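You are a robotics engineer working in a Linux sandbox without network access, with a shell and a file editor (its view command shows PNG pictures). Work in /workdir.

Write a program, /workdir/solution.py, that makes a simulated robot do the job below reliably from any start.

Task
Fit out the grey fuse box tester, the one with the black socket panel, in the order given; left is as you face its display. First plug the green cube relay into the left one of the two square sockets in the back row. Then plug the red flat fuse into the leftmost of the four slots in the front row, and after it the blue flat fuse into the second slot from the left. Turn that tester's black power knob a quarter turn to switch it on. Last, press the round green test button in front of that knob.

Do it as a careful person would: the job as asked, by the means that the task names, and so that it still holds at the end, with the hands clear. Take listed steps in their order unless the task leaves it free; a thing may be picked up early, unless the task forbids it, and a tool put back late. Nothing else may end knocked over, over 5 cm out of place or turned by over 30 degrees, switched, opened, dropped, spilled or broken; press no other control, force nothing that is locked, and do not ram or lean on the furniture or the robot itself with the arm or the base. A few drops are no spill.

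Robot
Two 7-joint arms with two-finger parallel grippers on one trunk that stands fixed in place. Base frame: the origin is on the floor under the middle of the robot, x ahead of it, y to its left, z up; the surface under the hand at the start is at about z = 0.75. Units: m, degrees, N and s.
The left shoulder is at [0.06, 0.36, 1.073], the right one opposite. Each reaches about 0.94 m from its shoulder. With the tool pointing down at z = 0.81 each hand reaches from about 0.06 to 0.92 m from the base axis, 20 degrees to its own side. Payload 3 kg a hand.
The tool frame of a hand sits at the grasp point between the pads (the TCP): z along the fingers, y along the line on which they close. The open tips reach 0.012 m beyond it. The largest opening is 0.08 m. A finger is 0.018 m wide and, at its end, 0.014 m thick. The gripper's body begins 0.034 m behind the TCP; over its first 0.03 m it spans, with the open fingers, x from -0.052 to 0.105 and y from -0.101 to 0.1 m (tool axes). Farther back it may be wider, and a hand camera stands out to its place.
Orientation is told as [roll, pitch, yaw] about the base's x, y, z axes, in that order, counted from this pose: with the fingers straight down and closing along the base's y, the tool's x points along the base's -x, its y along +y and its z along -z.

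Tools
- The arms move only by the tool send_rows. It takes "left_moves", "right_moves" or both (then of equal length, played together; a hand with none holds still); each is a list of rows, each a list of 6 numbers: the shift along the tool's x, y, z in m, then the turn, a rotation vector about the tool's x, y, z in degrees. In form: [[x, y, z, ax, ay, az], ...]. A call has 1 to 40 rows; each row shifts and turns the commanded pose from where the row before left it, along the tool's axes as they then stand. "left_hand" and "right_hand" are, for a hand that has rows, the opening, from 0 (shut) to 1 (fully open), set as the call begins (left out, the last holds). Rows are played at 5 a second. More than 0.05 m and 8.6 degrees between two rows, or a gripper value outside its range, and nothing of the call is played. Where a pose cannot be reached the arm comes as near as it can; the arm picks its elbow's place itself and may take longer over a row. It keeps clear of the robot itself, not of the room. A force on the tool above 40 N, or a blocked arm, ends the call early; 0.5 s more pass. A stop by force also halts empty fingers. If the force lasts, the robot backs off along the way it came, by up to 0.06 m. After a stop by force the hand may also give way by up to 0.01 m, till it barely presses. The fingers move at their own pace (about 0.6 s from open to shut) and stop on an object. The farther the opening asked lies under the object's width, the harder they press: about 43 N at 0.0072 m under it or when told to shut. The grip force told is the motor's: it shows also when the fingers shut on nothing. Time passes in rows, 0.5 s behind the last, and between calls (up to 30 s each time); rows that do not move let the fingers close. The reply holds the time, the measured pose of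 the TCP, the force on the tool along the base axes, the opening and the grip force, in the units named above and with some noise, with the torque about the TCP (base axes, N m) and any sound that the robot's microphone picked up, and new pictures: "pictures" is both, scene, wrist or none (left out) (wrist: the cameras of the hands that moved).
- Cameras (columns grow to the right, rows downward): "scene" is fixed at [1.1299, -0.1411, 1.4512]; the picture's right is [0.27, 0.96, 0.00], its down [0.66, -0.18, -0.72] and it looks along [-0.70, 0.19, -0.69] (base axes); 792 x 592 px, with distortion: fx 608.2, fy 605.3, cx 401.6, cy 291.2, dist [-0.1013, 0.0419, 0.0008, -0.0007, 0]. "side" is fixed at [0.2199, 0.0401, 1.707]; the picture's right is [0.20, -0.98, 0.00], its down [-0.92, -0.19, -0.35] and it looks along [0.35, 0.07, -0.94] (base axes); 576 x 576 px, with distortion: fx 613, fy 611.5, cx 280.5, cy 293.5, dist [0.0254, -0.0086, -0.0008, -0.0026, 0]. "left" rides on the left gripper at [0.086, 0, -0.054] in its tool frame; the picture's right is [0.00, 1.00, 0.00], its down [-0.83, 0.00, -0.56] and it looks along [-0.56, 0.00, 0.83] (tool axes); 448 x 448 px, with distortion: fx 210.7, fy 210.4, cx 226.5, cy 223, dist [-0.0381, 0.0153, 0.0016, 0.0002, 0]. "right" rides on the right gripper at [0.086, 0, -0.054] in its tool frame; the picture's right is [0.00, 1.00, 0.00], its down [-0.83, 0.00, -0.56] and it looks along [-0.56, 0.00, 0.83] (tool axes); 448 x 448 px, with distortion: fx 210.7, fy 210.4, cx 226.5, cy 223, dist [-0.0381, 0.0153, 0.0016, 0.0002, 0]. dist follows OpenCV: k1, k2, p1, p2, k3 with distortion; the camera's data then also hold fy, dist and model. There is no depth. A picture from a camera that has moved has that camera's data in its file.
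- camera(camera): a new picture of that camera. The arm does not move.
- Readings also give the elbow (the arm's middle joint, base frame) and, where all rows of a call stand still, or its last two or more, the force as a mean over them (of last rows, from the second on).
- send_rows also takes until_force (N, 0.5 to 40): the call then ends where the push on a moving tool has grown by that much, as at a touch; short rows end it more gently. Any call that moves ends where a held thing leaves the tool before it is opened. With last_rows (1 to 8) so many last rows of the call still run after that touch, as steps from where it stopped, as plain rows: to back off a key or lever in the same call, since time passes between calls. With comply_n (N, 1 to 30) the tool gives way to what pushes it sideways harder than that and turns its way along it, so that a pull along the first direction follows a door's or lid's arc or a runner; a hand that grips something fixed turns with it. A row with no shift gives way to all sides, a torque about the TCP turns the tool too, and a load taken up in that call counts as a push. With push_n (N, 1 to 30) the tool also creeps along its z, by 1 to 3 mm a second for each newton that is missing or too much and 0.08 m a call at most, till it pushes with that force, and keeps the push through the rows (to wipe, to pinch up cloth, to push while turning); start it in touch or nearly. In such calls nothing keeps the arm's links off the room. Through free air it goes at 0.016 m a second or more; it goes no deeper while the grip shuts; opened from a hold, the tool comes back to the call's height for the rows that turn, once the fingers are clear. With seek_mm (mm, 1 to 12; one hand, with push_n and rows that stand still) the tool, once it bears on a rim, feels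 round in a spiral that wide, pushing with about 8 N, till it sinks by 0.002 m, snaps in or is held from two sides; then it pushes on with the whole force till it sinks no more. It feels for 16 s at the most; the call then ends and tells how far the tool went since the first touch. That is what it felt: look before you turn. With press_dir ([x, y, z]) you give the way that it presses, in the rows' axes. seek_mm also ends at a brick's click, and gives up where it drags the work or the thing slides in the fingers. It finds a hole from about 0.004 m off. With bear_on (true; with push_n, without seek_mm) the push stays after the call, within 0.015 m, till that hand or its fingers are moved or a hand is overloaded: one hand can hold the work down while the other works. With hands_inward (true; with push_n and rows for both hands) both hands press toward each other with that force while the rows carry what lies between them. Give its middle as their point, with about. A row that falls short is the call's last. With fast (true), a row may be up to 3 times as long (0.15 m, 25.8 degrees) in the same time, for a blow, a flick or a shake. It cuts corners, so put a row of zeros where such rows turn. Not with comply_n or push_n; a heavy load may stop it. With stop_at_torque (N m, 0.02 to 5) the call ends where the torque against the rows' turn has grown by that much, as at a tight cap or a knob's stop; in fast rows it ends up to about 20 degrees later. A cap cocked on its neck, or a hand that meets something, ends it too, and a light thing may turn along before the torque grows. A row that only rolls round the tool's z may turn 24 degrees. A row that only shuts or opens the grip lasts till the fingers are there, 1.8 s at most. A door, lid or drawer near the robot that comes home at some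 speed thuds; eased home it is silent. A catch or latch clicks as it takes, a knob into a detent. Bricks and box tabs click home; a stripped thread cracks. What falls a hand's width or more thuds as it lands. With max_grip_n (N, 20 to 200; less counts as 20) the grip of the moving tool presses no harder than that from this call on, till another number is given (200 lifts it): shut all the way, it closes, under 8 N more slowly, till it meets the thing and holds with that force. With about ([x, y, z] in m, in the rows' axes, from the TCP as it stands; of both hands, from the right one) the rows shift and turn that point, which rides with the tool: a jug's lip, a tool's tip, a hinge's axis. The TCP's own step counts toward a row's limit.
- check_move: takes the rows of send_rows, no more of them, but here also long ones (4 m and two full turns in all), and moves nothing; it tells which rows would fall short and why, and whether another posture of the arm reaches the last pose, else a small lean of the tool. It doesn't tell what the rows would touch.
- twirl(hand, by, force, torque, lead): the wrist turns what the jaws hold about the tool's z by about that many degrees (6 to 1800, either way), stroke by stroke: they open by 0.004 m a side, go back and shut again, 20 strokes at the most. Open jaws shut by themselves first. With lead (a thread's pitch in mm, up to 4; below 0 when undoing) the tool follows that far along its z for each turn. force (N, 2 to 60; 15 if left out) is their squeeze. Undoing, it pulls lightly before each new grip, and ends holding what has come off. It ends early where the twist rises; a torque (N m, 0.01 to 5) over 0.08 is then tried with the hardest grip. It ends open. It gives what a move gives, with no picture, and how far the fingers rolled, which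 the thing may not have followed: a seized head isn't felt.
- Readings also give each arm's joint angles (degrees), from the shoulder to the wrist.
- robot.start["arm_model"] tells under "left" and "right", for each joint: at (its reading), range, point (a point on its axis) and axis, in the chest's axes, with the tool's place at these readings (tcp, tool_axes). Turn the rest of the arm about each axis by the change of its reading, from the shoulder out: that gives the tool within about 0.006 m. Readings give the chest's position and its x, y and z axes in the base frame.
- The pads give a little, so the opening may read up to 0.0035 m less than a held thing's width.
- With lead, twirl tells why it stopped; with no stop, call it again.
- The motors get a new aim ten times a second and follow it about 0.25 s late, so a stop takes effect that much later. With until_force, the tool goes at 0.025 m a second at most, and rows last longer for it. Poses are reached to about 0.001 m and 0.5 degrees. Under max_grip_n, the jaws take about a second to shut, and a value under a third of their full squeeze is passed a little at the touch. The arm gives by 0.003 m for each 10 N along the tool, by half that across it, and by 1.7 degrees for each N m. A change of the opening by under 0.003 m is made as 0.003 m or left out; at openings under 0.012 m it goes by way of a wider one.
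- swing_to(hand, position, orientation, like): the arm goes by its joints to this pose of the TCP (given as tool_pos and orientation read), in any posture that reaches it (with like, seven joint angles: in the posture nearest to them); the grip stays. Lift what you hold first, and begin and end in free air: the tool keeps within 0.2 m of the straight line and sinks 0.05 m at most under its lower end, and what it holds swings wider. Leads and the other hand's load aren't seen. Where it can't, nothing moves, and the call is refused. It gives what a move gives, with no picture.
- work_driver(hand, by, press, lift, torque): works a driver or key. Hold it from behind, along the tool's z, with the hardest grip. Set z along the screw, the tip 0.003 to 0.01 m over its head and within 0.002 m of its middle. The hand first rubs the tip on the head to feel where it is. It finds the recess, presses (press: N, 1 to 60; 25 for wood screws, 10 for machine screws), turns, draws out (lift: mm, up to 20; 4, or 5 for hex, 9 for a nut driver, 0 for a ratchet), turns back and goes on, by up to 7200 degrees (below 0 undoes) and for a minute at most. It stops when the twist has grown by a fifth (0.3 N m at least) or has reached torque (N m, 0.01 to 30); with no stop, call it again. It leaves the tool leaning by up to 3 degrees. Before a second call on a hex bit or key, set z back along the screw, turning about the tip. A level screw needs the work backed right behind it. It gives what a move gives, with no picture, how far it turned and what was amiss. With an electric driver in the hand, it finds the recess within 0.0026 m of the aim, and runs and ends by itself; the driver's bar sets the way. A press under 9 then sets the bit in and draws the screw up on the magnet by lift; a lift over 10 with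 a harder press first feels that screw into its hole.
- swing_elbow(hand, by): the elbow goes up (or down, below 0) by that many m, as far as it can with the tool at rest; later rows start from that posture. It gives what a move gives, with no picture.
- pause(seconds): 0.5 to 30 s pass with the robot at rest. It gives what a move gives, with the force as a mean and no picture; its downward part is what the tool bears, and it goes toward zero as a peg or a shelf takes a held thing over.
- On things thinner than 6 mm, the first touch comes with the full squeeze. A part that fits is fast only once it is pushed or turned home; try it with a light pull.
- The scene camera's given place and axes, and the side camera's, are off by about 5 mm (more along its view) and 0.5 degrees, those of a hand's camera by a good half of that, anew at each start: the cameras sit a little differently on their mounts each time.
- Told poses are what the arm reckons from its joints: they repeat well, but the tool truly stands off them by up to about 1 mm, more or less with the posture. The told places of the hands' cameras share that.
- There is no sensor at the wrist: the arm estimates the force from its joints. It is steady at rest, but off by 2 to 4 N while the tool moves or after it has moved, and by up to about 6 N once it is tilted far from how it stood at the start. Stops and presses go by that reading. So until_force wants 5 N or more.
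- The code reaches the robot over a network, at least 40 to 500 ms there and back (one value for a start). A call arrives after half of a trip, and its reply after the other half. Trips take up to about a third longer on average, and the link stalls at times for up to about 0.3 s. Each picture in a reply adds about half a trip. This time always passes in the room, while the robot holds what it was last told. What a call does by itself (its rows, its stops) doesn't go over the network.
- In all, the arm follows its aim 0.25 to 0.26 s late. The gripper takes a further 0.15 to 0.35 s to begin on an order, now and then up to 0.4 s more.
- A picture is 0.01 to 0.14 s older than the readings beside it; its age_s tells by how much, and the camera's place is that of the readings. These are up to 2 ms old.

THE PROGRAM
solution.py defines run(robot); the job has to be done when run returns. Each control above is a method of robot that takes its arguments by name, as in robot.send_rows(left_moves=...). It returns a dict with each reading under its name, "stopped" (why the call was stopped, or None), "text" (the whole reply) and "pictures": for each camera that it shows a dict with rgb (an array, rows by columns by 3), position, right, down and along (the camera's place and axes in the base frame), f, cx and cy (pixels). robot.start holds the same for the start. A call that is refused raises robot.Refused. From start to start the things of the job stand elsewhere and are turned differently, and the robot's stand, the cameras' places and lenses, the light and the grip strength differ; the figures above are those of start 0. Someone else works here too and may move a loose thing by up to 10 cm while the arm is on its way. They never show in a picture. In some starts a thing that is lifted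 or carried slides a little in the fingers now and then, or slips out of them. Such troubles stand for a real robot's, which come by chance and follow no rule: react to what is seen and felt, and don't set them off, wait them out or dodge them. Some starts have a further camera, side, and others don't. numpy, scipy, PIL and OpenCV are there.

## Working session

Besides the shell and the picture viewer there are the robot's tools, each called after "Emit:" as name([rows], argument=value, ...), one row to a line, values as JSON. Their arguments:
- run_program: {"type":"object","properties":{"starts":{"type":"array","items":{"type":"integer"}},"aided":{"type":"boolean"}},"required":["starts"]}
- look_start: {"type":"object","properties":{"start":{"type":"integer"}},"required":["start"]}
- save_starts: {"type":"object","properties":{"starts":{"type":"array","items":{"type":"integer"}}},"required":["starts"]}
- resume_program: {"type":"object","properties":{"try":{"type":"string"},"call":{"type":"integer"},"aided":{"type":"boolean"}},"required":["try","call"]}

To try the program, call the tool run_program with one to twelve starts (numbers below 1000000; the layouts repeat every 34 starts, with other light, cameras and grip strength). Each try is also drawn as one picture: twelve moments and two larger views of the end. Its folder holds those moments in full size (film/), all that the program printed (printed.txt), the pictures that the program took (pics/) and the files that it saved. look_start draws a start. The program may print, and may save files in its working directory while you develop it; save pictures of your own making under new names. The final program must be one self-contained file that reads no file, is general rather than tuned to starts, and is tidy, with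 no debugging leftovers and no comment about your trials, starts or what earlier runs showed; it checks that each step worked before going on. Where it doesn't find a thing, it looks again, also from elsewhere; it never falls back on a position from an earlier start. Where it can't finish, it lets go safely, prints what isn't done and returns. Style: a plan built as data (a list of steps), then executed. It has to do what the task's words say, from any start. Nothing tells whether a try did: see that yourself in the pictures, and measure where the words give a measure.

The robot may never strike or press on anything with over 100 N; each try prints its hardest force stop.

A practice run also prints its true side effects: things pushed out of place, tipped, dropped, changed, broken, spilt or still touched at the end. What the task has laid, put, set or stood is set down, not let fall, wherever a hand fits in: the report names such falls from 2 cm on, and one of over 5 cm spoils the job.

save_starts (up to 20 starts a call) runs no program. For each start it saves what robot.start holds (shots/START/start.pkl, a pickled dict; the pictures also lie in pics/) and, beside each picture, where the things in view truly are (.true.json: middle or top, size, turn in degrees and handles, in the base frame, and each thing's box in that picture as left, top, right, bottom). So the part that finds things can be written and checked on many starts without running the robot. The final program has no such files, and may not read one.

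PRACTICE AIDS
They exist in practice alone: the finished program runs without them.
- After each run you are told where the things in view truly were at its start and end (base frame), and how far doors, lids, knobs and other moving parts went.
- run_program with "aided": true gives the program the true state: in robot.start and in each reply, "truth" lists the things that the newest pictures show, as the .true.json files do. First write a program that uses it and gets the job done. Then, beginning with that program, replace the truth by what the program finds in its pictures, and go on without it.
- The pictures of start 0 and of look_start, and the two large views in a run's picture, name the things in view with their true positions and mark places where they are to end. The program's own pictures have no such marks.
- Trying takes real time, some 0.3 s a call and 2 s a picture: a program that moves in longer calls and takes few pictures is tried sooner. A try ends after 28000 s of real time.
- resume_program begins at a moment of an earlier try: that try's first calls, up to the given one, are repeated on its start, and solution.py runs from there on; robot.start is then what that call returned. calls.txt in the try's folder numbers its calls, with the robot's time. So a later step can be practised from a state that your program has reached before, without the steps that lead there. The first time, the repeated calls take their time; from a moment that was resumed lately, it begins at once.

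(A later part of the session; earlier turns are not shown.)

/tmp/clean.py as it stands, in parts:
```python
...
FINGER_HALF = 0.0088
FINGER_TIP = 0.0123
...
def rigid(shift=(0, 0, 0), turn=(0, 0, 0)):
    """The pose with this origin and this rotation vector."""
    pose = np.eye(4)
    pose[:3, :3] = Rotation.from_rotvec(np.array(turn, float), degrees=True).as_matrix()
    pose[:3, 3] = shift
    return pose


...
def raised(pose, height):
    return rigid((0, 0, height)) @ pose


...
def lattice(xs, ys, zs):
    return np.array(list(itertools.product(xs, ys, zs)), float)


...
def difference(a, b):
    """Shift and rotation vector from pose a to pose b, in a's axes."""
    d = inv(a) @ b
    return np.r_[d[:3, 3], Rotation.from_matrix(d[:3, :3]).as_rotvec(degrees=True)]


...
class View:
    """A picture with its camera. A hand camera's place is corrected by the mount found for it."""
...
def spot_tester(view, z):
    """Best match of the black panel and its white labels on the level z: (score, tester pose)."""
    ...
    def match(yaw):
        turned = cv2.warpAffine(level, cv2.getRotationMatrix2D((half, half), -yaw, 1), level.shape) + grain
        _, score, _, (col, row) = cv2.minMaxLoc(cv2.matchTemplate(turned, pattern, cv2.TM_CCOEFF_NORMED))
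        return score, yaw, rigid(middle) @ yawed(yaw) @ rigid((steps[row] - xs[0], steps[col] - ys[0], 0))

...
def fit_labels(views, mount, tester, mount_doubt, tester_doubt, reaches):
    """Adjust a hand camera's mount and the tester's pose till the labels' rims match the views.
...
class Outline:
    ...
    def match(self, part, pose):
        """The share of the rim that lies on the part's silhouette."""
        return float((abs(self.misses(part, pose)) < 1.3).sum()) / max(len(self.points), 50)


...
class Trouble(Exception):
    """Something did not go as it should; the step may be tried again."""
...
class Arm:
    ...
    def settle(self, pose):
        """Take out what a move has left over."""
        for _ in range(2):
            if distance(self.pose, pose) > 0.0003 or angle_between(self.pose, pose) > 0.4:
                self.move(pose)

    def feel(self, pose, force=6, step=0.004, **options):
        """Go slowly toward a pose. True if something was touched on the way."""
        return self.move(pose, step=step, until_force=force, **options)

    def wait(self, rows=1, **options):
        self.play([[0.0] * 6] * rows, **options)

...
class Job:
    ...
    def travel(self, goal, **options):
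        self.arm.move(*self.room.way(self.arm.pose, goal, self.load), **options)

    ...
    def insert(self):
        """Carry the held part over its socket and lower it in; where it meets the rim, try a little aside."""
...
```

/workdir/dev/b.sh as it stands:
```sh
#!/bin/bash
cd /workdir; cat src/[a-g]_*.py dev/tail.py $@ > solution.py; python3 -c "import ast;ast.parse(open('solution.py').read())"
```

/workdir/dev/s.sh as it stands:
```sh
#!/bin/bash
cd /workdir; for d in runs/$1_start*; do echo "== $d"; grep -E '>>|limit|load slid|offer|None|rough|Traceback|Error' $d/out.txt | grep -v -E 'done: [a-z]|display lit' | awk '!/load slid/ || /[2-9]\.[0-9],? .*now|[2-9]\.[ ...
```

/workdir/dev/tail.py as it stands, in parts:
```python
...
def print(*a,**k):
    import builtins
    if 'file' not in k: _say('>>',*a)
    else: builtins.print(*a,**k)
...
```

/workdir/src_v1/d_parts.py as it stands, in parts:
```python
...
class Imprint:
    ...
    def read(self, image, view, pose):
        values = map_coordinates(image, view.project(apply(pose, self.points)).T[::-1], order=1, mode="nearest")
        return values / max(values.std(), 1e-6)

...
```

```bash
cd /workdir; python3 - <<'EOF'
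import pickle,glob,numpy as np
out=[]
for run in sorted(glob.glob('runs/019*')+glob.glob('runs/02[0-2]*')):
    L=pickle.load(open(run+'/log.pkl','rb'))
    I=[i for i,e in enumerate(L) if 'push_n' in e[1]]
    if not I: continue
    i=I[0];a,b=L[i-1][2],L[i][2]
    out.append('%s %s/%.1f %s/%.1f'%(run[14:],'C' if 'heard: click' in a['text'] else '-',a['right_tool_pos'][2]*1e3-790,'C' if 'heard: click' in b['text'] else '-',b['right_tool_pos'][2]*1e3-790))
print(' | '.join(out))
EOF
cat > /tmp/e5.py <<'EOF'
import sys; sys.path.insert(0,'dev'); from ed import sub
sub('g','''        score, rough = spot_tester(views[1], self.room.tester[2, 3])
        mount, tester, share = fit_labels(views, np.eye(4), rough if score > 0.7 else self.room.tester,
                                          (0.003, 0.4), (0.01, 2.0), (8, 6, 4, 3, 2))
        if share < 0.45:
            raise Trouble("the tester's labels are not where they should be")
        self.arm.mount, self.room.tester = mount, tester
''','''        spots = [spot_tester(view, self.room.tester[2, 3]) for view in views]
        shifts = [difference(self.room.tester, pose) for score, pose in spots if score > 0.7] or [np.zeros(6)]
        for shift in (np.mean(shifts, axis=0), np.zeros(6), *shifts):
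            mount, tester, share = fit_labels(views, np.eye(4), self.room.tester @ rigid(shift[:3], shift[3:]),
                                              (0.003, 0.4), (0.01, 2.0), (8, 6, 4, 3, 2))
            if share > 0.8:
                self.arm.mount, self.room.tester = mount, tester
                return
        raise Trouble("the tester's labels are not where they should be")
''')
sub('g','''        for force in (15, 28):
            self.travel(raised(touch, 0.02), gap=0)
            arm.settle(raised(touch, 0.006))
            arm.feel(raised(touch, -0.008), step=0.001)
            arm.wait(4, push_n=force)
''','''        for force in (14, 22, 30):
            self.travel(raised(touch, 0.02), gap=0)
            arm.settle(raised(touch, 0.006))
            arm.feel(raised(touch, -0.018), force=force, step=0.0008)
''')
sub('f','''    return np.concatenate([lattice((-FINGER_HALF, 0, FINGER_HALF),
                                   np.outer((-1, 1), gap / 2 + np.linspace(0, 0.014 + 0.28 * (FINGER_TIP - z), 3)).ravel(),
                                   (z,)) for z in np.linspace(-0.034, FINGER_TIP, 9)])
''','''    """Points on the two fingers, which grow thicker toward the palm."""
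    def section(z):
        ys = gap / 2 + np.linspace(0, 0.014 + 0.28 * (FINGER_TIP - z), 3)
        return lattice((-FINGER_HALF, 0, FINGER_HALF), np.r_[-ys, ys], (z,))

    return np.concatenate([section(z) for z in np.linspace(-0.034, FINGER_TIP, 9)])
''')
EOF
python3 /tmp/e5.py; dev/b.sh; dev/s.sh 022 | grep -v -A0 'None\|not to be' | head -40
```

```text
1 C/9.3 -/8.0 | 11 C/9.1 -/8.1 | 2 C/8.1 -/7.9 | 4 C/9.0 -/8.0 | 6 C/8.3 -/8.1 | 7 C/8.0 -/7.9 | 8 C/11.3 -/8.2 | 9 C/9.7 -/8.1 | 13 C/9.1 -/8.3 | 14 C/8.4 -/8.1 | 15 C/8.3 -/8.2 | 16 C/8.3 -/8.2 | 18 C/9.3 -/8.2 | 19 C/8.6 -/8.5 | 20 C/9.3 -/8.1 | 22 C/9.1 -/7.8 | 23 C/8.6 -/7.6 | 24 C/10.1 -/8.5 | 26 C/8.6 -/7.2 | 27 C/8.3 -/8.0 | 28 C/9.1 -/8.0 | 29 C/9.3 -/8.3 | 30 C/8.0 -/7.9 | 31 C/8.3 -/8.1 | 205 C/8.9 -/7.9 | 310 C/9.2 -/7.6 | 32 C/8.2 -/8.1 | 33 C/9.0 -/9.4 | 415 C/10.4 -/8.4 | 520 C/9.2 -/8.1 | 625 C/8.5 -/8.4
== runs/022_start100
--
#239 load slid [0.2, 5.9, 1.4] now err [0.7, 6.2, -7.6] yaw -90.0 tilt 1
#242 offer short 9.6
#246 load slid [0.2, 5.9, 1.0] now err [0.7, 5.8, -7.7] yaw -90.0 tilt 1
#249 offer short 9.3
#253 load slid [0.2, 5.9, 1.4] now err [0.2, 6.1, -7.4] yaw -90.0 tilt 1
#256 offer short -2.6
--
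>> plug in the red fuse: the fingers did not close on the red fuse
--
>> plug in the red fuse: the right hand has no way to take the red fuse
#1007 offer short 16.8
#1014 offer short 17.3
#1021 offer short 4.6
#1024 offer short 16.9
#1027 offer short 4.4
#1030 offer short 4.5
#1083 offer short 16.8
#1090 offer short 16.9
#1097 offer short 17.0
#1104 offer short 17.2
#1111 offer short 17.0
#1118 offer short 17.2
#1125 offer short 4.9
#1128 offer short 4.8
#1131 offer short 4.7
#1134 offer short 4.6
>> plug in the red fuse: the red fuse is still not in its socket
#1203 offer short 16.5
#1210 offer short 16.4
#1217 offer short 4.6
#1220 offer short 4.2
#1223 offer short 4.3
#1226 offer short 4.2
#1279 offer short 16.9
#1286 offer short 16.6
#1293 offer short 16.7
#1300 offer short 16.6
#1307 offer short 16.5
```

```bash
cd /workdir; cat > /tmp/t.py <<'EOF'
import sys; sys.path.insert(0,'dev')
exec(open('dev/cal.py').read().split("if __name__")[0])
out=[]
for run in sorted(glob.glob('runs/019*')+glob.glob('runs/02[0-2]*')):
    L=pickle.load(open(run+'/log.pkl','rb'))
    for line in open(run+'/out.txt'):
        m=re.match(r'#(\d+) tester_in',line)
        if not m: continue
        i=int(m[1]);h=L[i][1]['camera']
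        cal=[e[1]['calib'] for e in L[:i] if 'calib' in e[1]]
        mount=[c[1] for c in cal if c[0]==h][-1]
        v=View(L[i][2]['pictures'][h],mount)
        s=fit_labels([v],mount,cal[-1][2],(1e-6,1e-4),(0.0005,0.1),(3,2))[2]
        s2=fit_labels([v],mount,cal[-1][2]@rigid((0.03,0.02,0)),(1e-6,1e-4),(0.0005,0.1),(3,2))[2]
        out.append((s,s2,run[5:],i))
out.sort()
print([(round(a,2),c,d) for a,b,c,d in out if 'start100' not in c][:8], np.round([a for a,b,c,d in out if 'start100' in c],2)[:8], max(b for a,b,c,d in out),len(out))
EOF
python3 /tmp/t.py; sed -i 's/for force in (14, 22, 30)/for force in (9, 18, 28)/' src/g_job.py
```

```text
[(0.21, '019_start4', 131), (0.4, '020_start15', 116), (0.41, '021_start29', 101), (0.42, '021_start29', 94), (0.45, '021_start27', 96), (0.47, '019_start1', 111), (0.47, '022_start310', 93), (0.47, '022_start415', 94)] [0. 0. 0. 0. 0. 0. 0. 0.] 0.23333333333333334 119
```

```bash
cd /workdir; cat > /tmp/e6.py <<'EOF'
import sys; sys.path.insert(0,'dev'); from ed import sub
sub('g','''        else:
            raise Trouble(f"the {part.name} doesn't go into its socket")''','''        else:
            arm.mount = None        # the tester is measured anew before the next attempt
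            raise Trouble(f"the {part.name} doesn't go into its socket")''')
EOF
python3 /tmp/e6.py; dev/b.sh; cp -r src src_v2
```

```text
(no output)
```

Emit:
run_program(starts=[100,731,837,943,1049,1155,1261,1367], aided=true)

```text
start 100: the program ran to its end; ended at 342 s after 184 calls; force stops 0; side effects: none; picture: runs/023_start100/film.png
truly, at the start (base frame, m): cube relay middle [0.646, 0.223, 0.768], turned -125.0 degrees; fuse box tester horn relay socket top [0.672, 0.06, 0.79], turned -90.0 degrees; flat-pin fuse middle [0.4, 0.033, 0.754], turned 180.0 degrees; fuse box tester ten-amp slot top [0.595, 0.088, 0.79], turned -90.0 degrees; flat-pin fuse middle [0.4, -0.087, 0.754], turned 180.0 degrees; fuse box tester fifteen-amp slot top [0.595, 0.033, 0.79], turned -90.0 degrees; fuse box tester power switch middle [0.69, -0.165, 0.793], turned to 0.0 degrees (shut 0.0, open 90.0); fuse box tester test button middle [0.595, -0.165, 0.786], slid to -0.0 (shut 0.0, open 0.005); fuse box tester ten-amp contact middle [0.595, 0.088, 0.791], slid to -0.0 (shut 0.0, open 0.002); fuse box tester thirty-amp contact middle [0.595, -0.077, 0.791], slid to -0.0 (shut 0.0, open 0.002); fuse box tester fifteen-amp contact middle [0.595, 0.033, 0.791], slid to -0.0 (shut 0.0, open 0.002); flat-pin fuse middle [0.655, -0.286, 0.754], turned -74.0 degrees; flat-pin fuse middle [0.654, -0.348, 0.754], turned -104.0 degrees; fuse box tester twenty-amp contact middle [0.595, -0.022, 0.791], slid to -0.0 (shut 0.0, open 0.002); flat-pin fuse middle [0.705, -0.302, 0.754], turned -106.0 degrees; flat-pin fuse middle [0.704, -0.338, 0.754], turned -76.0 degrees
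truly, at the end (base frame, m): cube relay middle [0.671, 0.059, 0.808], turned 180.0 degrees; fuse box tester horn relay socket top [0.672, 0.06, 0.79], turned -90.0 degrees; flat-pin fuse middle [0.597, 0.088, 0.807], turned -90.0 degrees; fuse box tester ten-amp slot top [0.595, 0.088, 0.79], turned -90.0 degrees; flat-pin fuse middle [0.597, 0.033, 0.807], turned -90.0 degrees; fuse box tester fifteen-amp slot top [0.595, 0.033, 0.79], turned -90.0 degrees; fuse box tester power switch middle [0.69, -0.165, 0.793], turned to 90.0 degrees (shut 0.0, open 90.0); fuse box tester test button middle [0.595, -0.165, 0.786], slid to -0.0 (shut 0.0, open 0.005); continuity tester test button middle [0.595, 0.535, 0.791], slid to -0.0 (shut 0.0, open 0.005); taping machine winding ring middle [0.46, -0.701, 0.834], turned to -0.0 degrees (shut 0.0, open 360.0); taping machine hood middle [0.461, -0.751, 0.873], turned to -0.0 degrees (shut 0.0, open 85.0); wire bundle middle [0.57, -0.48, 0.758], turned -179.0 degrees; wire bundle middle [0.57, -0.43, 0.758], turned 179.0 degrees; taping machine carriage middle [0.516, -0.701, 0.825], slid to 0.0 (shut 0.0, open 0.098); wire bundle middle [0.57, -0.53, 0.758], turned -179.0 degrees; continuity tester probe clamp middle [0.652, 0.715, 0.885], turned to 80.0 degrees (shut 0.0, open 80.0)
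truly, parts that move: fuse box tester power switch turns from 0 (shut) to 90 (open) degrees: 0 at the start, 0 to 90 on the way, 90 at the end; fuse box tester test button slides from 0 (shut) to 5 (open) mm: -0 at the start, -0 to 3.7 on the way, -0 at the end; fuse box tester ten-amp contact slides from 0 (shut) to 2 (open) mm: -0 at the start, -0 to 2 on the way, 2 at the end; fuse box tester thirty-amp contact slides from 0 (shut) to 2 (open) mm: -0 at the start, -0 to -0 on the way, -0 at the end; fuse box tester fifteen-amp contact slides from 0 (shut) to 2 (open) mm: -0 at the start, -0 to 2 on the way, 2 at the end; fuse box tester twenty-amp contact slides from 0 (shut) to 2 (open) mm: -0 at the start, -0 to -0 on the way, -0 at the end; taping machine winding ring turns from 0 (shut) to 360 (open) degrees: -0 at the start, -0 to -0 on the way, -0 at the end; taping machine hood turns from 0 (shut) to 85 (open) degrees: -0 at the start, -0 to -0 on the way, -0 at the end

start 731: the program ran to its end; ended at 300 s after 181 calls; force stops 0; side effects: none; picture: runs/023_start731/film.png
truly, at the start (base frame, m): cube relay middle [0.313, 0.15, 0.768], turned -136.0 degrees; fuse box tester horn relay socket top [0.672, 0.06, 0.79], turned -90.0 degrees; flat-pin fuse middle [0.4, 0.033, 0.754], turned 180.0 degrees; fuse box tester ten-amp slot top [0.595, 0.088, 0.79], turned -90.0 degrees; flat-pin fuse middle [0.4, -0.087, 0.754], turned 180.0 degrees; fuse box tester fifteen-amp slot top [0.595, 0.033, 0.79], turned -90.0 degrees; fuse box tester power switch middle [0.69, -0.165, 0.793], turned to 0.0 degrees (shut 0.0, open 90.0); fuse box tester test button middle [0.595, -0.165, 0.786], slid to -0.0 (shut 0.0, open 0.005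); wire bundle middle [0.57, -0.43, 0.758], turned 179.0 degrees; flat-pin fuse middle [0.654, -0.348, 0.754], turned -104.0 degrees; flat-pin fuse middle [0.655, -0.286, 0.754], turned -74.0 degrees; wire bundle middle [0.57, -0.48, 0.758], turned -179.0 degrees; flat-pin fuse middle [0.704, -0.338, 0.754], turned -76.0 degrees; flat-pin fuse middle [0.705, -0.302, 0.754], turned -106.0 degrees; wire bundle middle [0.57, -0.53, 0.758], turned -179.0 degrees; cube relay middle [0.801, -0.35, 0.768], turned -174.0 degrees
truly, at the end (base frame, m): cube relay middle [0.671, 0.06, 0.808], turned -180.0 degrees; fuse box tester horn relay socket top [0.672, 0.06, 0.79], turned -90.0 degrees; flat-pin fuse middle [0.597, 0.087, 0.807], turned -90.0 degrees; fuse box tester ten-amp slot top [0.595, 0.088, 0.79], turned -90.0 degrees; flat-pin fuse middle [0.597, 0.034, 0.807], turned -90.0 degrees; fuse box tester fifteen-amp slot top [0.595, 0.033, 0.79], turned -90.0 degrees; fuse box tester power switch middle [0.69, -0.165, 0.793], turned to 90.0 degrees (shut 0.0, open 90.0); fuse box tester test button middle [0.595, -0.165, 0.786], slid to -0.0 (shut 0.0, open 0.005); continuity tester test button middle [0.595, 0.535, 0.791], slid to -0.0 (shut 0.0, open 0.005); taping machine winding ring middle [0.46, -0.701, 0.834], turned to -0.0 degrees (shut 0.0, open 360.0); wire bundle middle [0.57, -0.48, 0.758], turned -179.0 degrees; taping machine hood middle [0.461, -0.751, 0.873], turned to -0.0 degrees (shut 0.0, open 85.0); wire bundle middle [0.57, -0.43, 0.758], turned 179.0 degrees; taping machine carriage middle [0.516, -0.701, 0.825], slid to 0.0 (shut 0.0, open 0.098); wire bundle middle [0.57, -0.53, 0.758], turned -179.0 degrees; continuity tester probe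 clamp middle [0.652, 0.715, 0.885], turned to 80.0 degrees (shut 0.0, open 80.0)
truly, parts that move: fuse box tester power switch turns from 0 (shut) to 90 (open) degrees: 0 at the start, 0 to 90 on the way, 90 at the end; fuse box tester test button slides from 0 (shut) to 5 (open) mm: -0 at the start, -0 to 3.7 on the way, -0 at the end; taping machine winding ring turns from 0 (shut) to 360 (open) degrees: -0 at the start, -0 to -0 on the way, -0 at the end; taping machine hood turns from 0 (shut) to 85 (open) degrees: -0 at the start, -0 to -0 on the way, -0 at the end; taping machine carriage slides from 0 (shut) to 98 (open) mm: 0 at the start, 0 to 0 on the way, 0 at the end; fuse box tester fifteen-amp contact slides from 0 (shut) to 2 (open) mm: -0 at the start, -0 to 2 on the way, 2 at the end; fuse box tester twenty-amp contact slides from 0 (shut) to 2 (open) mm: -0 at the start, -0 to -0 on the way, -0 at the end; fuse box tester ten-amp contact slides from 0 (shut) to 2 (open) mm: -0 at the start, -0 to 2 on the way, 2 at the end

start 837: the program ran to its end; ended at 281 s after 185 calls; force stops 0; side effects: none; picture: runs/023_start837/film.png
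truly, at the start (base frame, m): cube relay middle [0.463, 0.31, 0.768], turned 68.0 degrees; fuse box tester horn relay socket top [0.672, 0.11, 0.79], turned -90.0 degrees; flat-pin fuse middle [0.4, 0.083, 0.754], turned 180.0 degrees; fuse box tester ten-amp slot top [0.595, 0.138, 0.79], turned -90.0 degrees; flat-pin fuse middle [0.4, -0.037, 0.754], turned 180.0 degrees; fuse box tester fifteen-amp slot top [0.595, 0.083, 0.79], turned -90.0 degrees; fuse box tester power switch middle [0.69, -0.115, 0.793], turned to 0.0 degrees (shut 0.0, open 90.0); fuse box tester test button middle [0.595, -0.115, 0.786], slid to -0.0 (shut 0.0, open 0.005); flat-pin fuse middle [0.655, -0.236, 0.754], turned -74.0 degrees; flat-pin fuse middle [0.654, -0.298, 0.754], turned -104.0 degrees; wire bundle middle [0.57, -0.38, 0.758], turned 179.0 degrees; flat-pin fuse middle [0.705, -0.252, 0.754], turned -106.0 degrees; flat-pin fuse middle [0.704, -0.288, 0.754], turned -76.0 degrees; wire bundle middle [0.57, -0.43, 0.758], turned -179.0 degrees; cube relay middle [0.8, -0.241, 0.768], turned -179.0 degrees; wire bundle middle [0.57, -0.48, 0.758], turned -179.0 degrees
truly, at the end (base frame, m): cube relay middle [0.671, 0.109, 0.808], turned 90.0 degrees; fuse box tester horn relay socket top [0.672, 0.11, 0.79], turned -90.0 degrees; flat-pin fuse middle [0.597, 0.138, 0.807], turned -90.0 degrees; fuse box tester ten-amp slot top [0.595, 0.138, 0.79], turned -90.0 degrees; flat-pin fuse middle [0.597, 0.083, 0.807], turned -90.0 degrees; fuse box tester fifteen-amp slot top [0.595, 0.083, 0.79], turned -90.0 degrees; fuse box tester power switch middle [0.69, -0.115, 0.793], turned to 90.0 degrees (shut 0.0, open 90.0); fuse box tester test button middle [0.595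, -0.115, 0.786], slid to -0.0 (shut 0.0, open 0.005); taping machine winding ring middle [0.46, -0.651, 0.834], turned to -0.0 degrees (shut 0.0, open 360.0); taping machine hood middle [0.461, -0.701, 0.873], turned to -0.0 degrees (shut 0.0, open 85.0); taping machine carriage middle [0.516, -0.651, 0.825], slid to 0.0 (shut 0.0, open 0.098); continuity tester test button middle [0.595, 0.585, 0.791], slid to -0.0 (shut 0.0, open 0.005); wire bundle middle [0.57, -0.48, 0.758], turned -179.0 degrees; wire bundle middle [0.57, -0.43, 0.758], turned -179.0 degrees; wire bundle middle [0.57, -0.38, 0.758], turned 179.0 degrees; continuity tester power switch middle [0.69, 0.585, 0.798], turned to 0.0 degrees (shut 0.0, open 90.0)
truly, parts that move: fuse box tester power switch turns from 0 (shut) to 90 (open) degrees: 0 at the start, 0 to 90 on the way, 90 at the end; fuse box tester test button slides from 0 (shut) to 5 (open) mm: -0 at the start, -0 to 3.9 on the way, -0 at the end; taping machine hood turns from 0 (shut) to 85 (open) degrees: -0 at the start, -0 to -0 on the way, -0 at the end; continuity tester test button slides from 0 (shut) to 5 (open) mm: -0 at the start, -0 to -0 on the way, -0 at the end; continuity tester power switch turns from 0 (shut) to 90 (open) degrees: 0 at the start, 0 to 0 on the way, 0 at the end; fuse box tester fifteen-amp contact slides from 0 (shut) to 2 (open) mm: -0 at the start, -0 to 2 on the way, 2 at the end; fuse box tester twenty-amp contact slides from 0 (shut) to 2 (open) mm: -0 at the start, -0 to -0 on the way, -0 at the end; fuse box tester ten-amp contact slides from 0 (shut) to 2 (open) mm: -0 at the start, -0 to 2 on the way, 2 at the end

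start 943: the program ran to its end; ended at 259 s after 200 calls; force stops 0; side effects: none; picture: runs/023_start943/film.png
truly, at the start (base frame, m): cube relay middle [0.414, 0.209, 0.768], turned 28.0 degrees; fuse box tester horn relay socket top [0.672, 0.11, 0.79], turned -90.0 degrees; flat-pin fuse middle [0.4, 0.083, 0.754], turned 180.0 degrees; fuse box tester ten-amp slot top [0.595, 0.138, 0.79], turned -90.0 degrees; flat-pin fuse middle [0.4, -0.037, 0.754], turned 180.0 degrees; fuse box tester fifteen-amp slot top [0.595, 0.083, 0.79], turned -90.0 degrees; fuse box tester power switch middle [0.69, -0.115, 0.793], turned to 0.0 degrees (shut 0.0, open 90.0); fuse box tester test button middle [0.595, -0.115, 0.786], slid to -0.0 (shut 0.0, open 0.005); flat-pin fuse middle [0.655, -0.236, 0.754], turned -74.0 degrees; flat-pin fuse middle [0.654, -0.298, 0.754], turned -104.0 degrees; flat-pin fuse middle [0.705, -0.252, 0.754], turned -106.0 degrees; flat-pin fuse middle [0.704, -0.288, 0.754], turned -76.0 degrees; wire bundle middle [0.57, -0.38, 0.758], turned 179.0 degrees; cube relay middle [0.8, -0.241, 0.768], turned -179.0 degrees; wire bundle middle [0.57, -0.43, 0.758], turned -179.0 degrees; cube relay middle [0.801, -0.3, 0.768], turned -174.0 degrees
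truly, at the end (base frame, m): cube relay middle [0.671, 0.109, 0.808], turned 0.0 degrees; fuse box tester horn relay socket top [0.672, 0.11, 0.79], turned -90.0 degrees; flat-pin fuse middle [0.597, 0.138, 0.807], turned -90.0 degrees; fuse box tester ten-amp slot top [0.595, 0.138, 0.79], turned -90.0 degrees; flat-pin fuse middle [0.597, 0.082, 0.807], turned -90.0 degrees; fuse box tester fifteen-amp slot top [0.595, 0.083, 0.79], turned -90.0 degrees; fuse box tester power switch middle [0.69, -0.115, 0.793], turned to 90.0 degrees (shut 0.0, open 90.0); fuse box tester test button middle [0.595, -0.115, 0.786], slid to -0.0 (shut 0.0, open 0.005); taping machine winding ring middle [0.46, -0.651, 0.834], turned to -0.0 degrees (shut 0.0, open 360.0); taping machine hood middle [0.461, -0.701, 0.873], turned to -0.0 degrees (shut 0.0, open 85.0); taping machine carriage middle [0.516, -0.651, 0.825], slid to 0.0 (shut 0.0, open 0.098); continuity tester test button middle [0.595, 0.585, 0.791], slid to -0.0 (shut 0.0, open 0.005); wire bundle middle [0.57, -0.48, 0.758], turned -179.0 degrees; wire bundle middle [0.57, -0.43, 0.758], turned -179.0 degrees; wire bundle middle [0.57, -0.38, 0.758], turned 179.0 degrees; continuity tester power switch middle [0.69, 0.585, 0.798], turned to 0.0 degrees (shut 0.0, open 90.0)
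truly, parts that move: fuse box tester power switch turns from 0 (shut) to 90 (open) degrees: 0 at the start, 0 to 90 on the way, 90 at the end; fuse box tester test button slides from 0 (shut) to 5 (open) mm: -0 at the start, -0 to 3.8 on the way, -0 at the end; taping machine winding ring turns from 0 (shut) to 360 (open) degrees: -0 at the start, -0 to -0 on the way, -0 at the end; taping machine hood turns from 0 (shut) to 85 (open) degrees: -0 at the start, -0 to -0 on the way, -0 at the end; taping machine carriage slides from 0 (shut) to 98 (open) mm: 0 at the start, 0 to 0 on the way, 0 at the end; fuse box tester fifteen-amp contact slides from 0 (shut) to 2 (open) mm: -0 at the start, -0 to 2 on the way, 2 at the end; fuse box tester twenty-amp contact slides from 0 (shut) to 2 (open) mm: -0 at the start, -0 to -0 on the way, -0 at the end; fuse box tester ten-amp contact slides from 0 (shut) to 2 (open) mm: -0 at the start, -0 to 2 on the way, 2 at the end

start 1049: the program ran to its end; ended at 361 s after 208 calls; force stops 0; side effects: none; picture: runs/023_start1049/film.png
truly, at the start (base frame, m): cube relay middle [0.664, 0.203, 0.768], turned -72.0 degrees; fuse box tester horn relay socket top [0.722, 0.01, 0.79], turned -90.0 degrees; flat-pin fuse middle [0.45, -0.017, 0.754], turned -180.0 degrees; fuse box tester ten-amp slot top [0.645, 0.038, 0.79], turned -90.0 degrees; flat-pin fuse middle [0.45, -0.137, 0.754], turned -180.0 degrees; fuse box tester fifteen-amp slot top [0.645, -0.017, 0.79], turned -90.0 degrees; fuse box tester power switch middle [0.74, -0.215, 0.793], turned to 0.0 degrees (shut 0.0, open 90.0); fuse box tester test button middle [0.645, -0.215, 0.786], slid to -0.0 (shut 0.0, open 0.005);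 fuse box tester ten-amp contact middle [0.645, 0.038, 0.791], slid to -0.0 (shut 0.0, open 0.002); fuse box tester fifteen-amp contact middle [0.645, -0.017, 0.791], slid to -0.0 (shut 0.0, open 0.002); fuse box tester twenty-amp contact middle [0.645, -0.072, 0.791], slid to -0.0 (shut 0.0, open 0.002); fuse box tester thirty-amp contact middle [0.645, -0.127, 0.791], slid to -0.0 (shut 0.0, open 0.002); flat-pin fuse middle [0.705, -0.336, 0.754], turned -74.0 degrees; wire bundle middle [0.62, -0.48, 0.758], turned 179.0 degrees; flat-pin fuse middle [0.705, -0.398, 0.754], turned -103.0 degrees; wire bundle middle [0.62, -0.53, 0.758], turned -179.0 degrees
truly, at the end (base frame, m): cube relay middle [0.722, 0.01, 0.808], turned -90.0 degrees; fuse box tester horn relay socket top [0.722, 0.01, 0.79], turned -90.0 degrees; flat-pin fuse middle [0.647, 0.038, 0.807], turned -90.0 degrees; fuse box tester ten-amp slot top [0.645, 0.038, 0.79], turned -90.0 degrees; flat-pin fuse middle [0.647, -0.017, 0.807], turned -90.0 degrees; fuse box tester fifteen-amp slot top [0.645, -0.017, 0.79], turned -90.0 degrees; fuse box tester power switch middle [0.74, -0.215, 0.793], turned to 90.0 degrees (shut 0.0, open 90.0); fuse box tester test button middle [0.645, -0.215, 0.786], slid to -0.0 (shut 0.0, open 0.005); continuity tester test button middle [0.645, 0.485, 0.791], slid to -0.0 (shut 0.0, open 0.005); wire bundle middle [0.62, -0.48, 0.758], turned 179.0 degrees; wire bundle middle [0.62, -0.53, 0.758], turned -179.0 degrees; taping machine winding ring middle [0.51, -0.751, 0.834], turned to -0.0 degrees (shut 0.0, open 360.0); wire bundle middle [0.62, -0.58, 0.758], turned -179.0 degrees; taping machine hood middle [0.511, -0.801, 0.873], turned to -0.0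 degrees (shut 0.0, open 85.0); taping machine carriage middle [0.566, -0.751, 0.825], slid to 0.0 (shut 0.0, open 0.098); flat-pin fuse middle [0.705, -0.398, 0.754], turned -103.0 degrees
truly, parts that move: fuse box tester power switch turns from 0 (shut) to 90 (open) degrees: 0 at the start, 0 to 90 on the way, 90 at the end; fuse box tester test button slides from 0 (shut) to 5 (open) mm: -0 at the start, -0 to 4.4 on the way, -0 at the end; fuse box tester ten-amp contact slides from 0 (shut) to 2 (open) mm: -0 at the start, -0 to 2 on the way, 2 at the end; fuse box tester fifteen-amp contact slides from 0 (shut) to 2 (open) mm: -0 at the start, -0 to 2 on the way, 2 at the end; fuse box tester twenty-amp contact slides from 0 (shut) to 2 (open) mm: -0 at the start, -0 to -0 on the way, -0 at the end; fuse box tester thirty-amp contact slides from 0 (shut) to 2 (open) mm: -0 at the start, -0 to -0 on the way, -0 at the end; taping machine winding ring turns from 0 (shut) to 360 (open) degrees: -0 at the start, -0 to -0 on the way, -0 at the end; continuity tester test button slides from 0 (shut) to 5 (open) mm: -0 at the start, -0 to -0 on the way, -0 at the end

start 1155: the program ran to its end; ended at 250 s after 199 calls; force stops 0; side effects: none; picture: runs/023_start1155/film.png
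truly, at the start (base frame, m): cube relay middle [0.577, 0.106, 0.768], turned 141.0 degrees; fuse box tester horn relay socket top [0.722, 0.01, 0.79], turned -90.0 degrees; flat-pin fuse middle [0.45, -0.017, 0.754], turned -180.0 degrees; fuse box tester ten-amp slot top [0.645, 0.038, 0.79], turned -90.0 degrees; flat-pin fuse middle [0.45, -0.137, 0.754], turned -180.0 degrees; fuse box tester fifteen-amp slot top [0.645, -0.017, 0.79], turned -90.0 degrees; fuse box tester power switch middle [0.74, -0.215, 0.793], turned to 0.0 degrees (shut 0.0, open 90.0); fuse box tester test button middle [0.645, -0.215, 0.786], slid to -0.0 (shut 0.0, open 0.005); wire bundle middle [0.62, -0.48, 0.758], turned 179.0 degrees
truly, at the end (base frame, m): cube relay middle [0.722, 0.009, 0.808], turned 90.0 degrees; fuse box tester horn relay socket top [0.722, 0.01, 0.79], turned -90.0 degrees; flat-pin fuse middle [0.647, 0.038, 0.807], turned -90.0 degrees; fuse box tester ten-amp slot top [0.645, 0.038, 0.79], turned -90.0 degrees; flat-pin fuse middle [0.647, -0.017, 0.807], turned -90.0 degrees; fuse box tester fifteen-amp slot top [0.645, -0.017, 0.79], turned -90.0 degrees; fuse box tester power switch middle [0.74, -0.215, 0.793], turned to 90.0 degrees (shut 0.0, open 90.0); fuse box tester test button middle [0.645, -0.215, 0.786], slid to -0.0 (shut 0.0, open 0.005); continuity tester test button middle [0.645, 0.485, 0.791], slid to -0.0 (shut 0.0, open 0.005); wire bundle middle [0.62, -0.48, 0.758], turned 179.0 degrees; wire bundle middle [0.62, -0.53, 0.758], turned -179.0 degrees; taping machine winding ring middle [0.51, -0.751, 0.834], turned to -0.0 degrees (shut 0.0, open 360.0); wire bundle middle [0.62, -0.58, 0.758], turned -179.0 degrees; taping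 machine hood middle [0.511, -0.801, 0.873], turned to -0.0 degrees (shut 0.0, open 85.0); taping machine carriage middle [0.566, -0.751, 0.825], slid to 0.0 (shut 0.0, open 0.098); flat-pin fuse middle [0.705, -0.398, 0.754], turned -103.0 degrees
truly, parts that move: fuse box tester power switch turns from 0 (shut) to 90 (open) degrees: 0 at the start, 0 to 90 on the way, 90 at the end; fuse box tester test button slides from 0 (shut) to 5 (open) mm: -0 at the start, -0 to 4 on the way, -0 at the end; taping machine hood turns from 0 (shut) to 85 (open) degrees: -0 at the start, -0 to -0 on the way, -0 at the end; taping machine carriage slides from 0 (shut) to 98 (open) mm: 0 at the start, 0 to 0 on the way, 0 at the end; fuse box tester fifteen-amp contact slides from 0 (shut) to 2 (open) mm: -0 at the start, -0 to 2 on the way, 2 at the end; fuse box tester twenty-amp contact slides from 0 (shut) to 2 (open) mm: -0 at the start, -0 to -0 on the way, -0 at the end; fuse box tester ten-amp contact slides from 0 (shut) to 2 (open) mm: -0 at the start, -0 to 2 on the way, 2 at the end; fuse box tester thirty-amp contact slides from 0 (shut) to 2 (open) mm: -0 at the start, -0 to -0 on the way, -0 at the end

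start 1261: the program ran to its end; ended at 260 s after 184 calls; force stops 0; side effects: none; picture: runs/023_start1261/film.png
truly, at the start (base frame, m): cube relay middle [0.52, 0.214, 0.768], turned -69.0 degrees; fuse box tester horn relay socket top [0.722, 0.06, 0.79], turned -90.0 degrees; flat-pin fuse middle [0.45, 0.033, 0.754], turned -180.0 degrees; fuse box tester ten-amp slot top [0.645, 0.088, 0.79], turned -90.0 degrees; flat-pin fuse middle [0.45, -0.087, 0.754], turned -180.0 degrees; fuse box tester fifteen-amp slot top [0.645, 0.033, 0.79], turned -90.0 degrees; fuse box tester power switch middle [0.74, -0.165, 0.793], turned to 0.0 degrees (shut 0.0, open 90.0); fuse box tester test button middle [0.645, -0.165, 0.786], slid to -0.0 (shut 0.0, open 0.005); wire bundle middle [0.62, -0.43, 0.758], turned 179.0 degrees; continuity tester test button middle [0.645, 0.535, 0.791], slid to -0.0 (shut 0.0, open 0.005); flat-pin fuse middle [0.705, -0.286, 0.754], turned -74.0 degrees
truly, at the end (base frame, m): cube relay middle [0.723, 0.06, 0.808], turned -90.0 degrees; fuse box tester horn relay socket top [0.722, 0.06, 0.79], turned -90.0 degrees; flat-pin fuse middle [0.647, 0.088, 0.807], turned -90.0 degrees; fuse box tester ten-amp slot top [0.645, 0.088, 0.79], turned -90.0 degrees; flat-pin fuse middle [0.647, 0.033, 0.807], turned -90.0 degrees; fuse box tester fifteen-amp slot top [0.645, 0.033, 0.79], turned -90.0 degrees; fuse box tester power switch middle [0.74, -0.165, 0.793], turned to 90.0 degrees (shut 0.0, open 90.0); fuse box tester test button middle [0.645, -0.165, 0.786], slid to -0.0 (shut 0.0, open 0.005); taping machine winding ring middle [0.51, -0.701, 0.834], turned to -0.0 degrees (shut 0.0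, open 360.0); taping machine hood middle [0.511, -0.751, 0.873], turned to -0.0 degrees (shut 0.0, open 85.0); continuity tester test button middle [0.645, 0.535, 0.791], slid to -0.0 (shut 0.0, open 0.005); taping machine carriage middle [0.566, -0.701, 0.825], slid to 0.0 (shut 0.0, open 0.098); wire bundle middle [0.62, -0.48, 0.758], turned -179.0 degrees; wire bundle middle [0.62, -0.43, 0.758], turned 179.0 degrees; wire bundle middle [0.62, -0.53, 0.758], turned -179.0 degrees; continuity tester probe clamp middle [0.702, 0.715, 0.885], turned to 80.0 degrees (shut 0.0, open 80.0)
truly, parts that move: fuse box tester power switch turns from 0 (shut) to 90 (open) degrees: 0 at the start, 0 to 90 on the way, 90 at the end; fuse box tester test button slides from 0 (shut) to 5 (open) mm: -0 at the start, -0 to 4.4 on the way, -0 at the end; continuity tester test button slides from 0 (shut) to 5 (open) mm: -0 at the start, -0 to -0 on the way, -0 at the end; taping machine hood turns from 0 (shut) to 85 (open) degrees: -0 at the start, -0 to -0 on the way, -0 at the end; taping machine carriage slides from 0 (shut) to 98 (open) mm: 0 at the start, 0 to 0 on the way, 0 at the end; fuse box tester fifteen-amp contact slides from 0 (shut) to 2 (open) mm: -0 at the start, -0 to 2 on the way, 2 at the end; fuse box tester twenty-amp contact slides from 0 (shut) to 2 (open) mm: -0 at the start, -0 to -0 on the way, -0 at the end; fuse box tester ten-amp contact slides from 0 (shut) to 2 (open) mm: -0 at the start, -0 to 2 on the way, 2 at the end

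start 1367: the program ran to its end; ended at 267 s after 194 calls; force stops 0; side effects: none; picture: runs/023_start1367/film.png
truly, at the start (base frame, m): cube relay middle [0.611, 0.196, 0.768], turned 100.0 degrees; fuse box tester horn relay socket top [0.722, 0.06, 0.79], turned -90.0 degrees; flat-pin fuse middle [0.45, 0.033, 0.754], turned -180.0 degrees; fuse box tester ten-amp slot top [0.645, 0.088, 0.79], turned -90.0 degrees; flat-pin fuse middle [0.45, -0.087, 0.754], turned -180.0 degrees; fuse box tester fifteen-amp slot top [0.645, 0.033, 0.79], turned -90.0 degrees; fuse box tester power switch middle [0.74, -0.165, 0.793], turned to 0.0 degrees (shut 0.0, open 90.0); fuse box tester test button middle [0.645, -0.165, 0.786], slid to -0.0 (shut 0.0, open 0.005); wire bundle middle [0.62, -0.43, 0.758], turned 179.0 degrees; continuity tester test button middle [0.645, 0.535, 0.791], slid to -0.0 (shut 0.0, open 0.005); wire bundle middle [0.62, -0.48, 0.758], turned -179.0 degrees; flat-pin fuse middle [0.705, -0.286, 0.754], turned -74.0 degrees; flat-pin fuse middle [0.705, -0.348, 0.754], turned -103.0 degrees; continuity tester power switch middle [0.74, 0.535, 0.798], turned to 0.0 degrees (shut 0.0, open 90.0); jumper harness middle [0.9, 0.25, 0.757], turned 179.0 degrees; jumper harness middle [0.9, 0.31, 0.757], turned -178.0 degrees
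truly, at the end (base frame, m): cube relay middle [0.723, 0.061, 0.808], turned 90.0 degrees; fuse box tester horn relay socket top [0.722, 0.06, 0.79], turned -90.0 degrees; flat-pin fuse middle [0.647, 0.087, 0.807], turned -90.0 degrees; fuse box tester ten-amp slot top [0.645, 0.088, 0.79], turned -90.0 degrees; flat-pin fuse middle [0.647, 0.034, 0.807], turned -90.0 degrees; fuse box tester fifteen-amp slot top [0.645, 0.033, 0.79], turned -90.0 degrees; fuse box tester power switch middle [0.74, -0.165, 0.793], turned to 90.0 degrees (shut 0.0, open 90.0); fuse box tester test button middle [0.645, -0.165, 0.786], slid to -0.0 (shut 0.0, open 0.005); taping machine winding ring middle [0.51, -0.701, 0.834], turned to -0.0 degrees (shut 0.0, open 360.0); taping machine hood middle [0.511, -0.751, 0.873], turned to -0.0 degrees (shut 0.0, open 85.0); continuity tester test button middle [0.645, 0.535, 0.791], slid to -0.0 (shut 0.0, open 0.005); taping machine carriage middle [0.566, -0.701, 0.825], slid to 0.0 (shut 0.0, open 0.098); wire bundle middle [0.62, -0.48, 0.758], turned -179.0 degrees; wire bundle middle [0.62, -0.43, 0.758], turned 179.0 degrees; wire bundle middle [0.62, -0.53, 0.758], turned -179.0 degrees; continuity tester probe clamp middle [0.702, 0.715, 0.885], turned to 80.0 degrees (shut 0.0, open 80.0)
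truly, parts that move: fuse box tester power switch turns from 0 (shut) to 90 (open) degrees: 0 at the start, 0 to 90 on the way, 90 at the end; fuse box tester test button slides from 0 (shut) to 5 (open) mm: -0 at the start, -0 to 4.3 on the way, -0 at the end; continuity tester test button slides from 0 (shut) to 5 (open) mm: -0 at the start, -0 to -0 on the way, -0 at the end; continuity tester power switch turns from 0 (shut) to 90 (open) degrees: 0 at the start, 0 to 0 on the way, 0 at the end; taping machine hood turns from 0 (shut) to 85 (open) degrees: -0 at the start, -0 to -0 on the way, -0 at the end; taping machine carriage slides from 0 (shut) to 98 (open) mm: 0 at the start, 0 to 0 on the way, 0 at the end; fuse box tester fifteen-amp contact slides from 0 (shut) to 2 (open) mm: -0 at the start, -0 to 2 on the way, 2 at the end; fuse box tester twenty-amp contact slides from 0 (shut) to 2 (open) mm: -0 at the start, -0 to -0 on the way, -0 at the end
```

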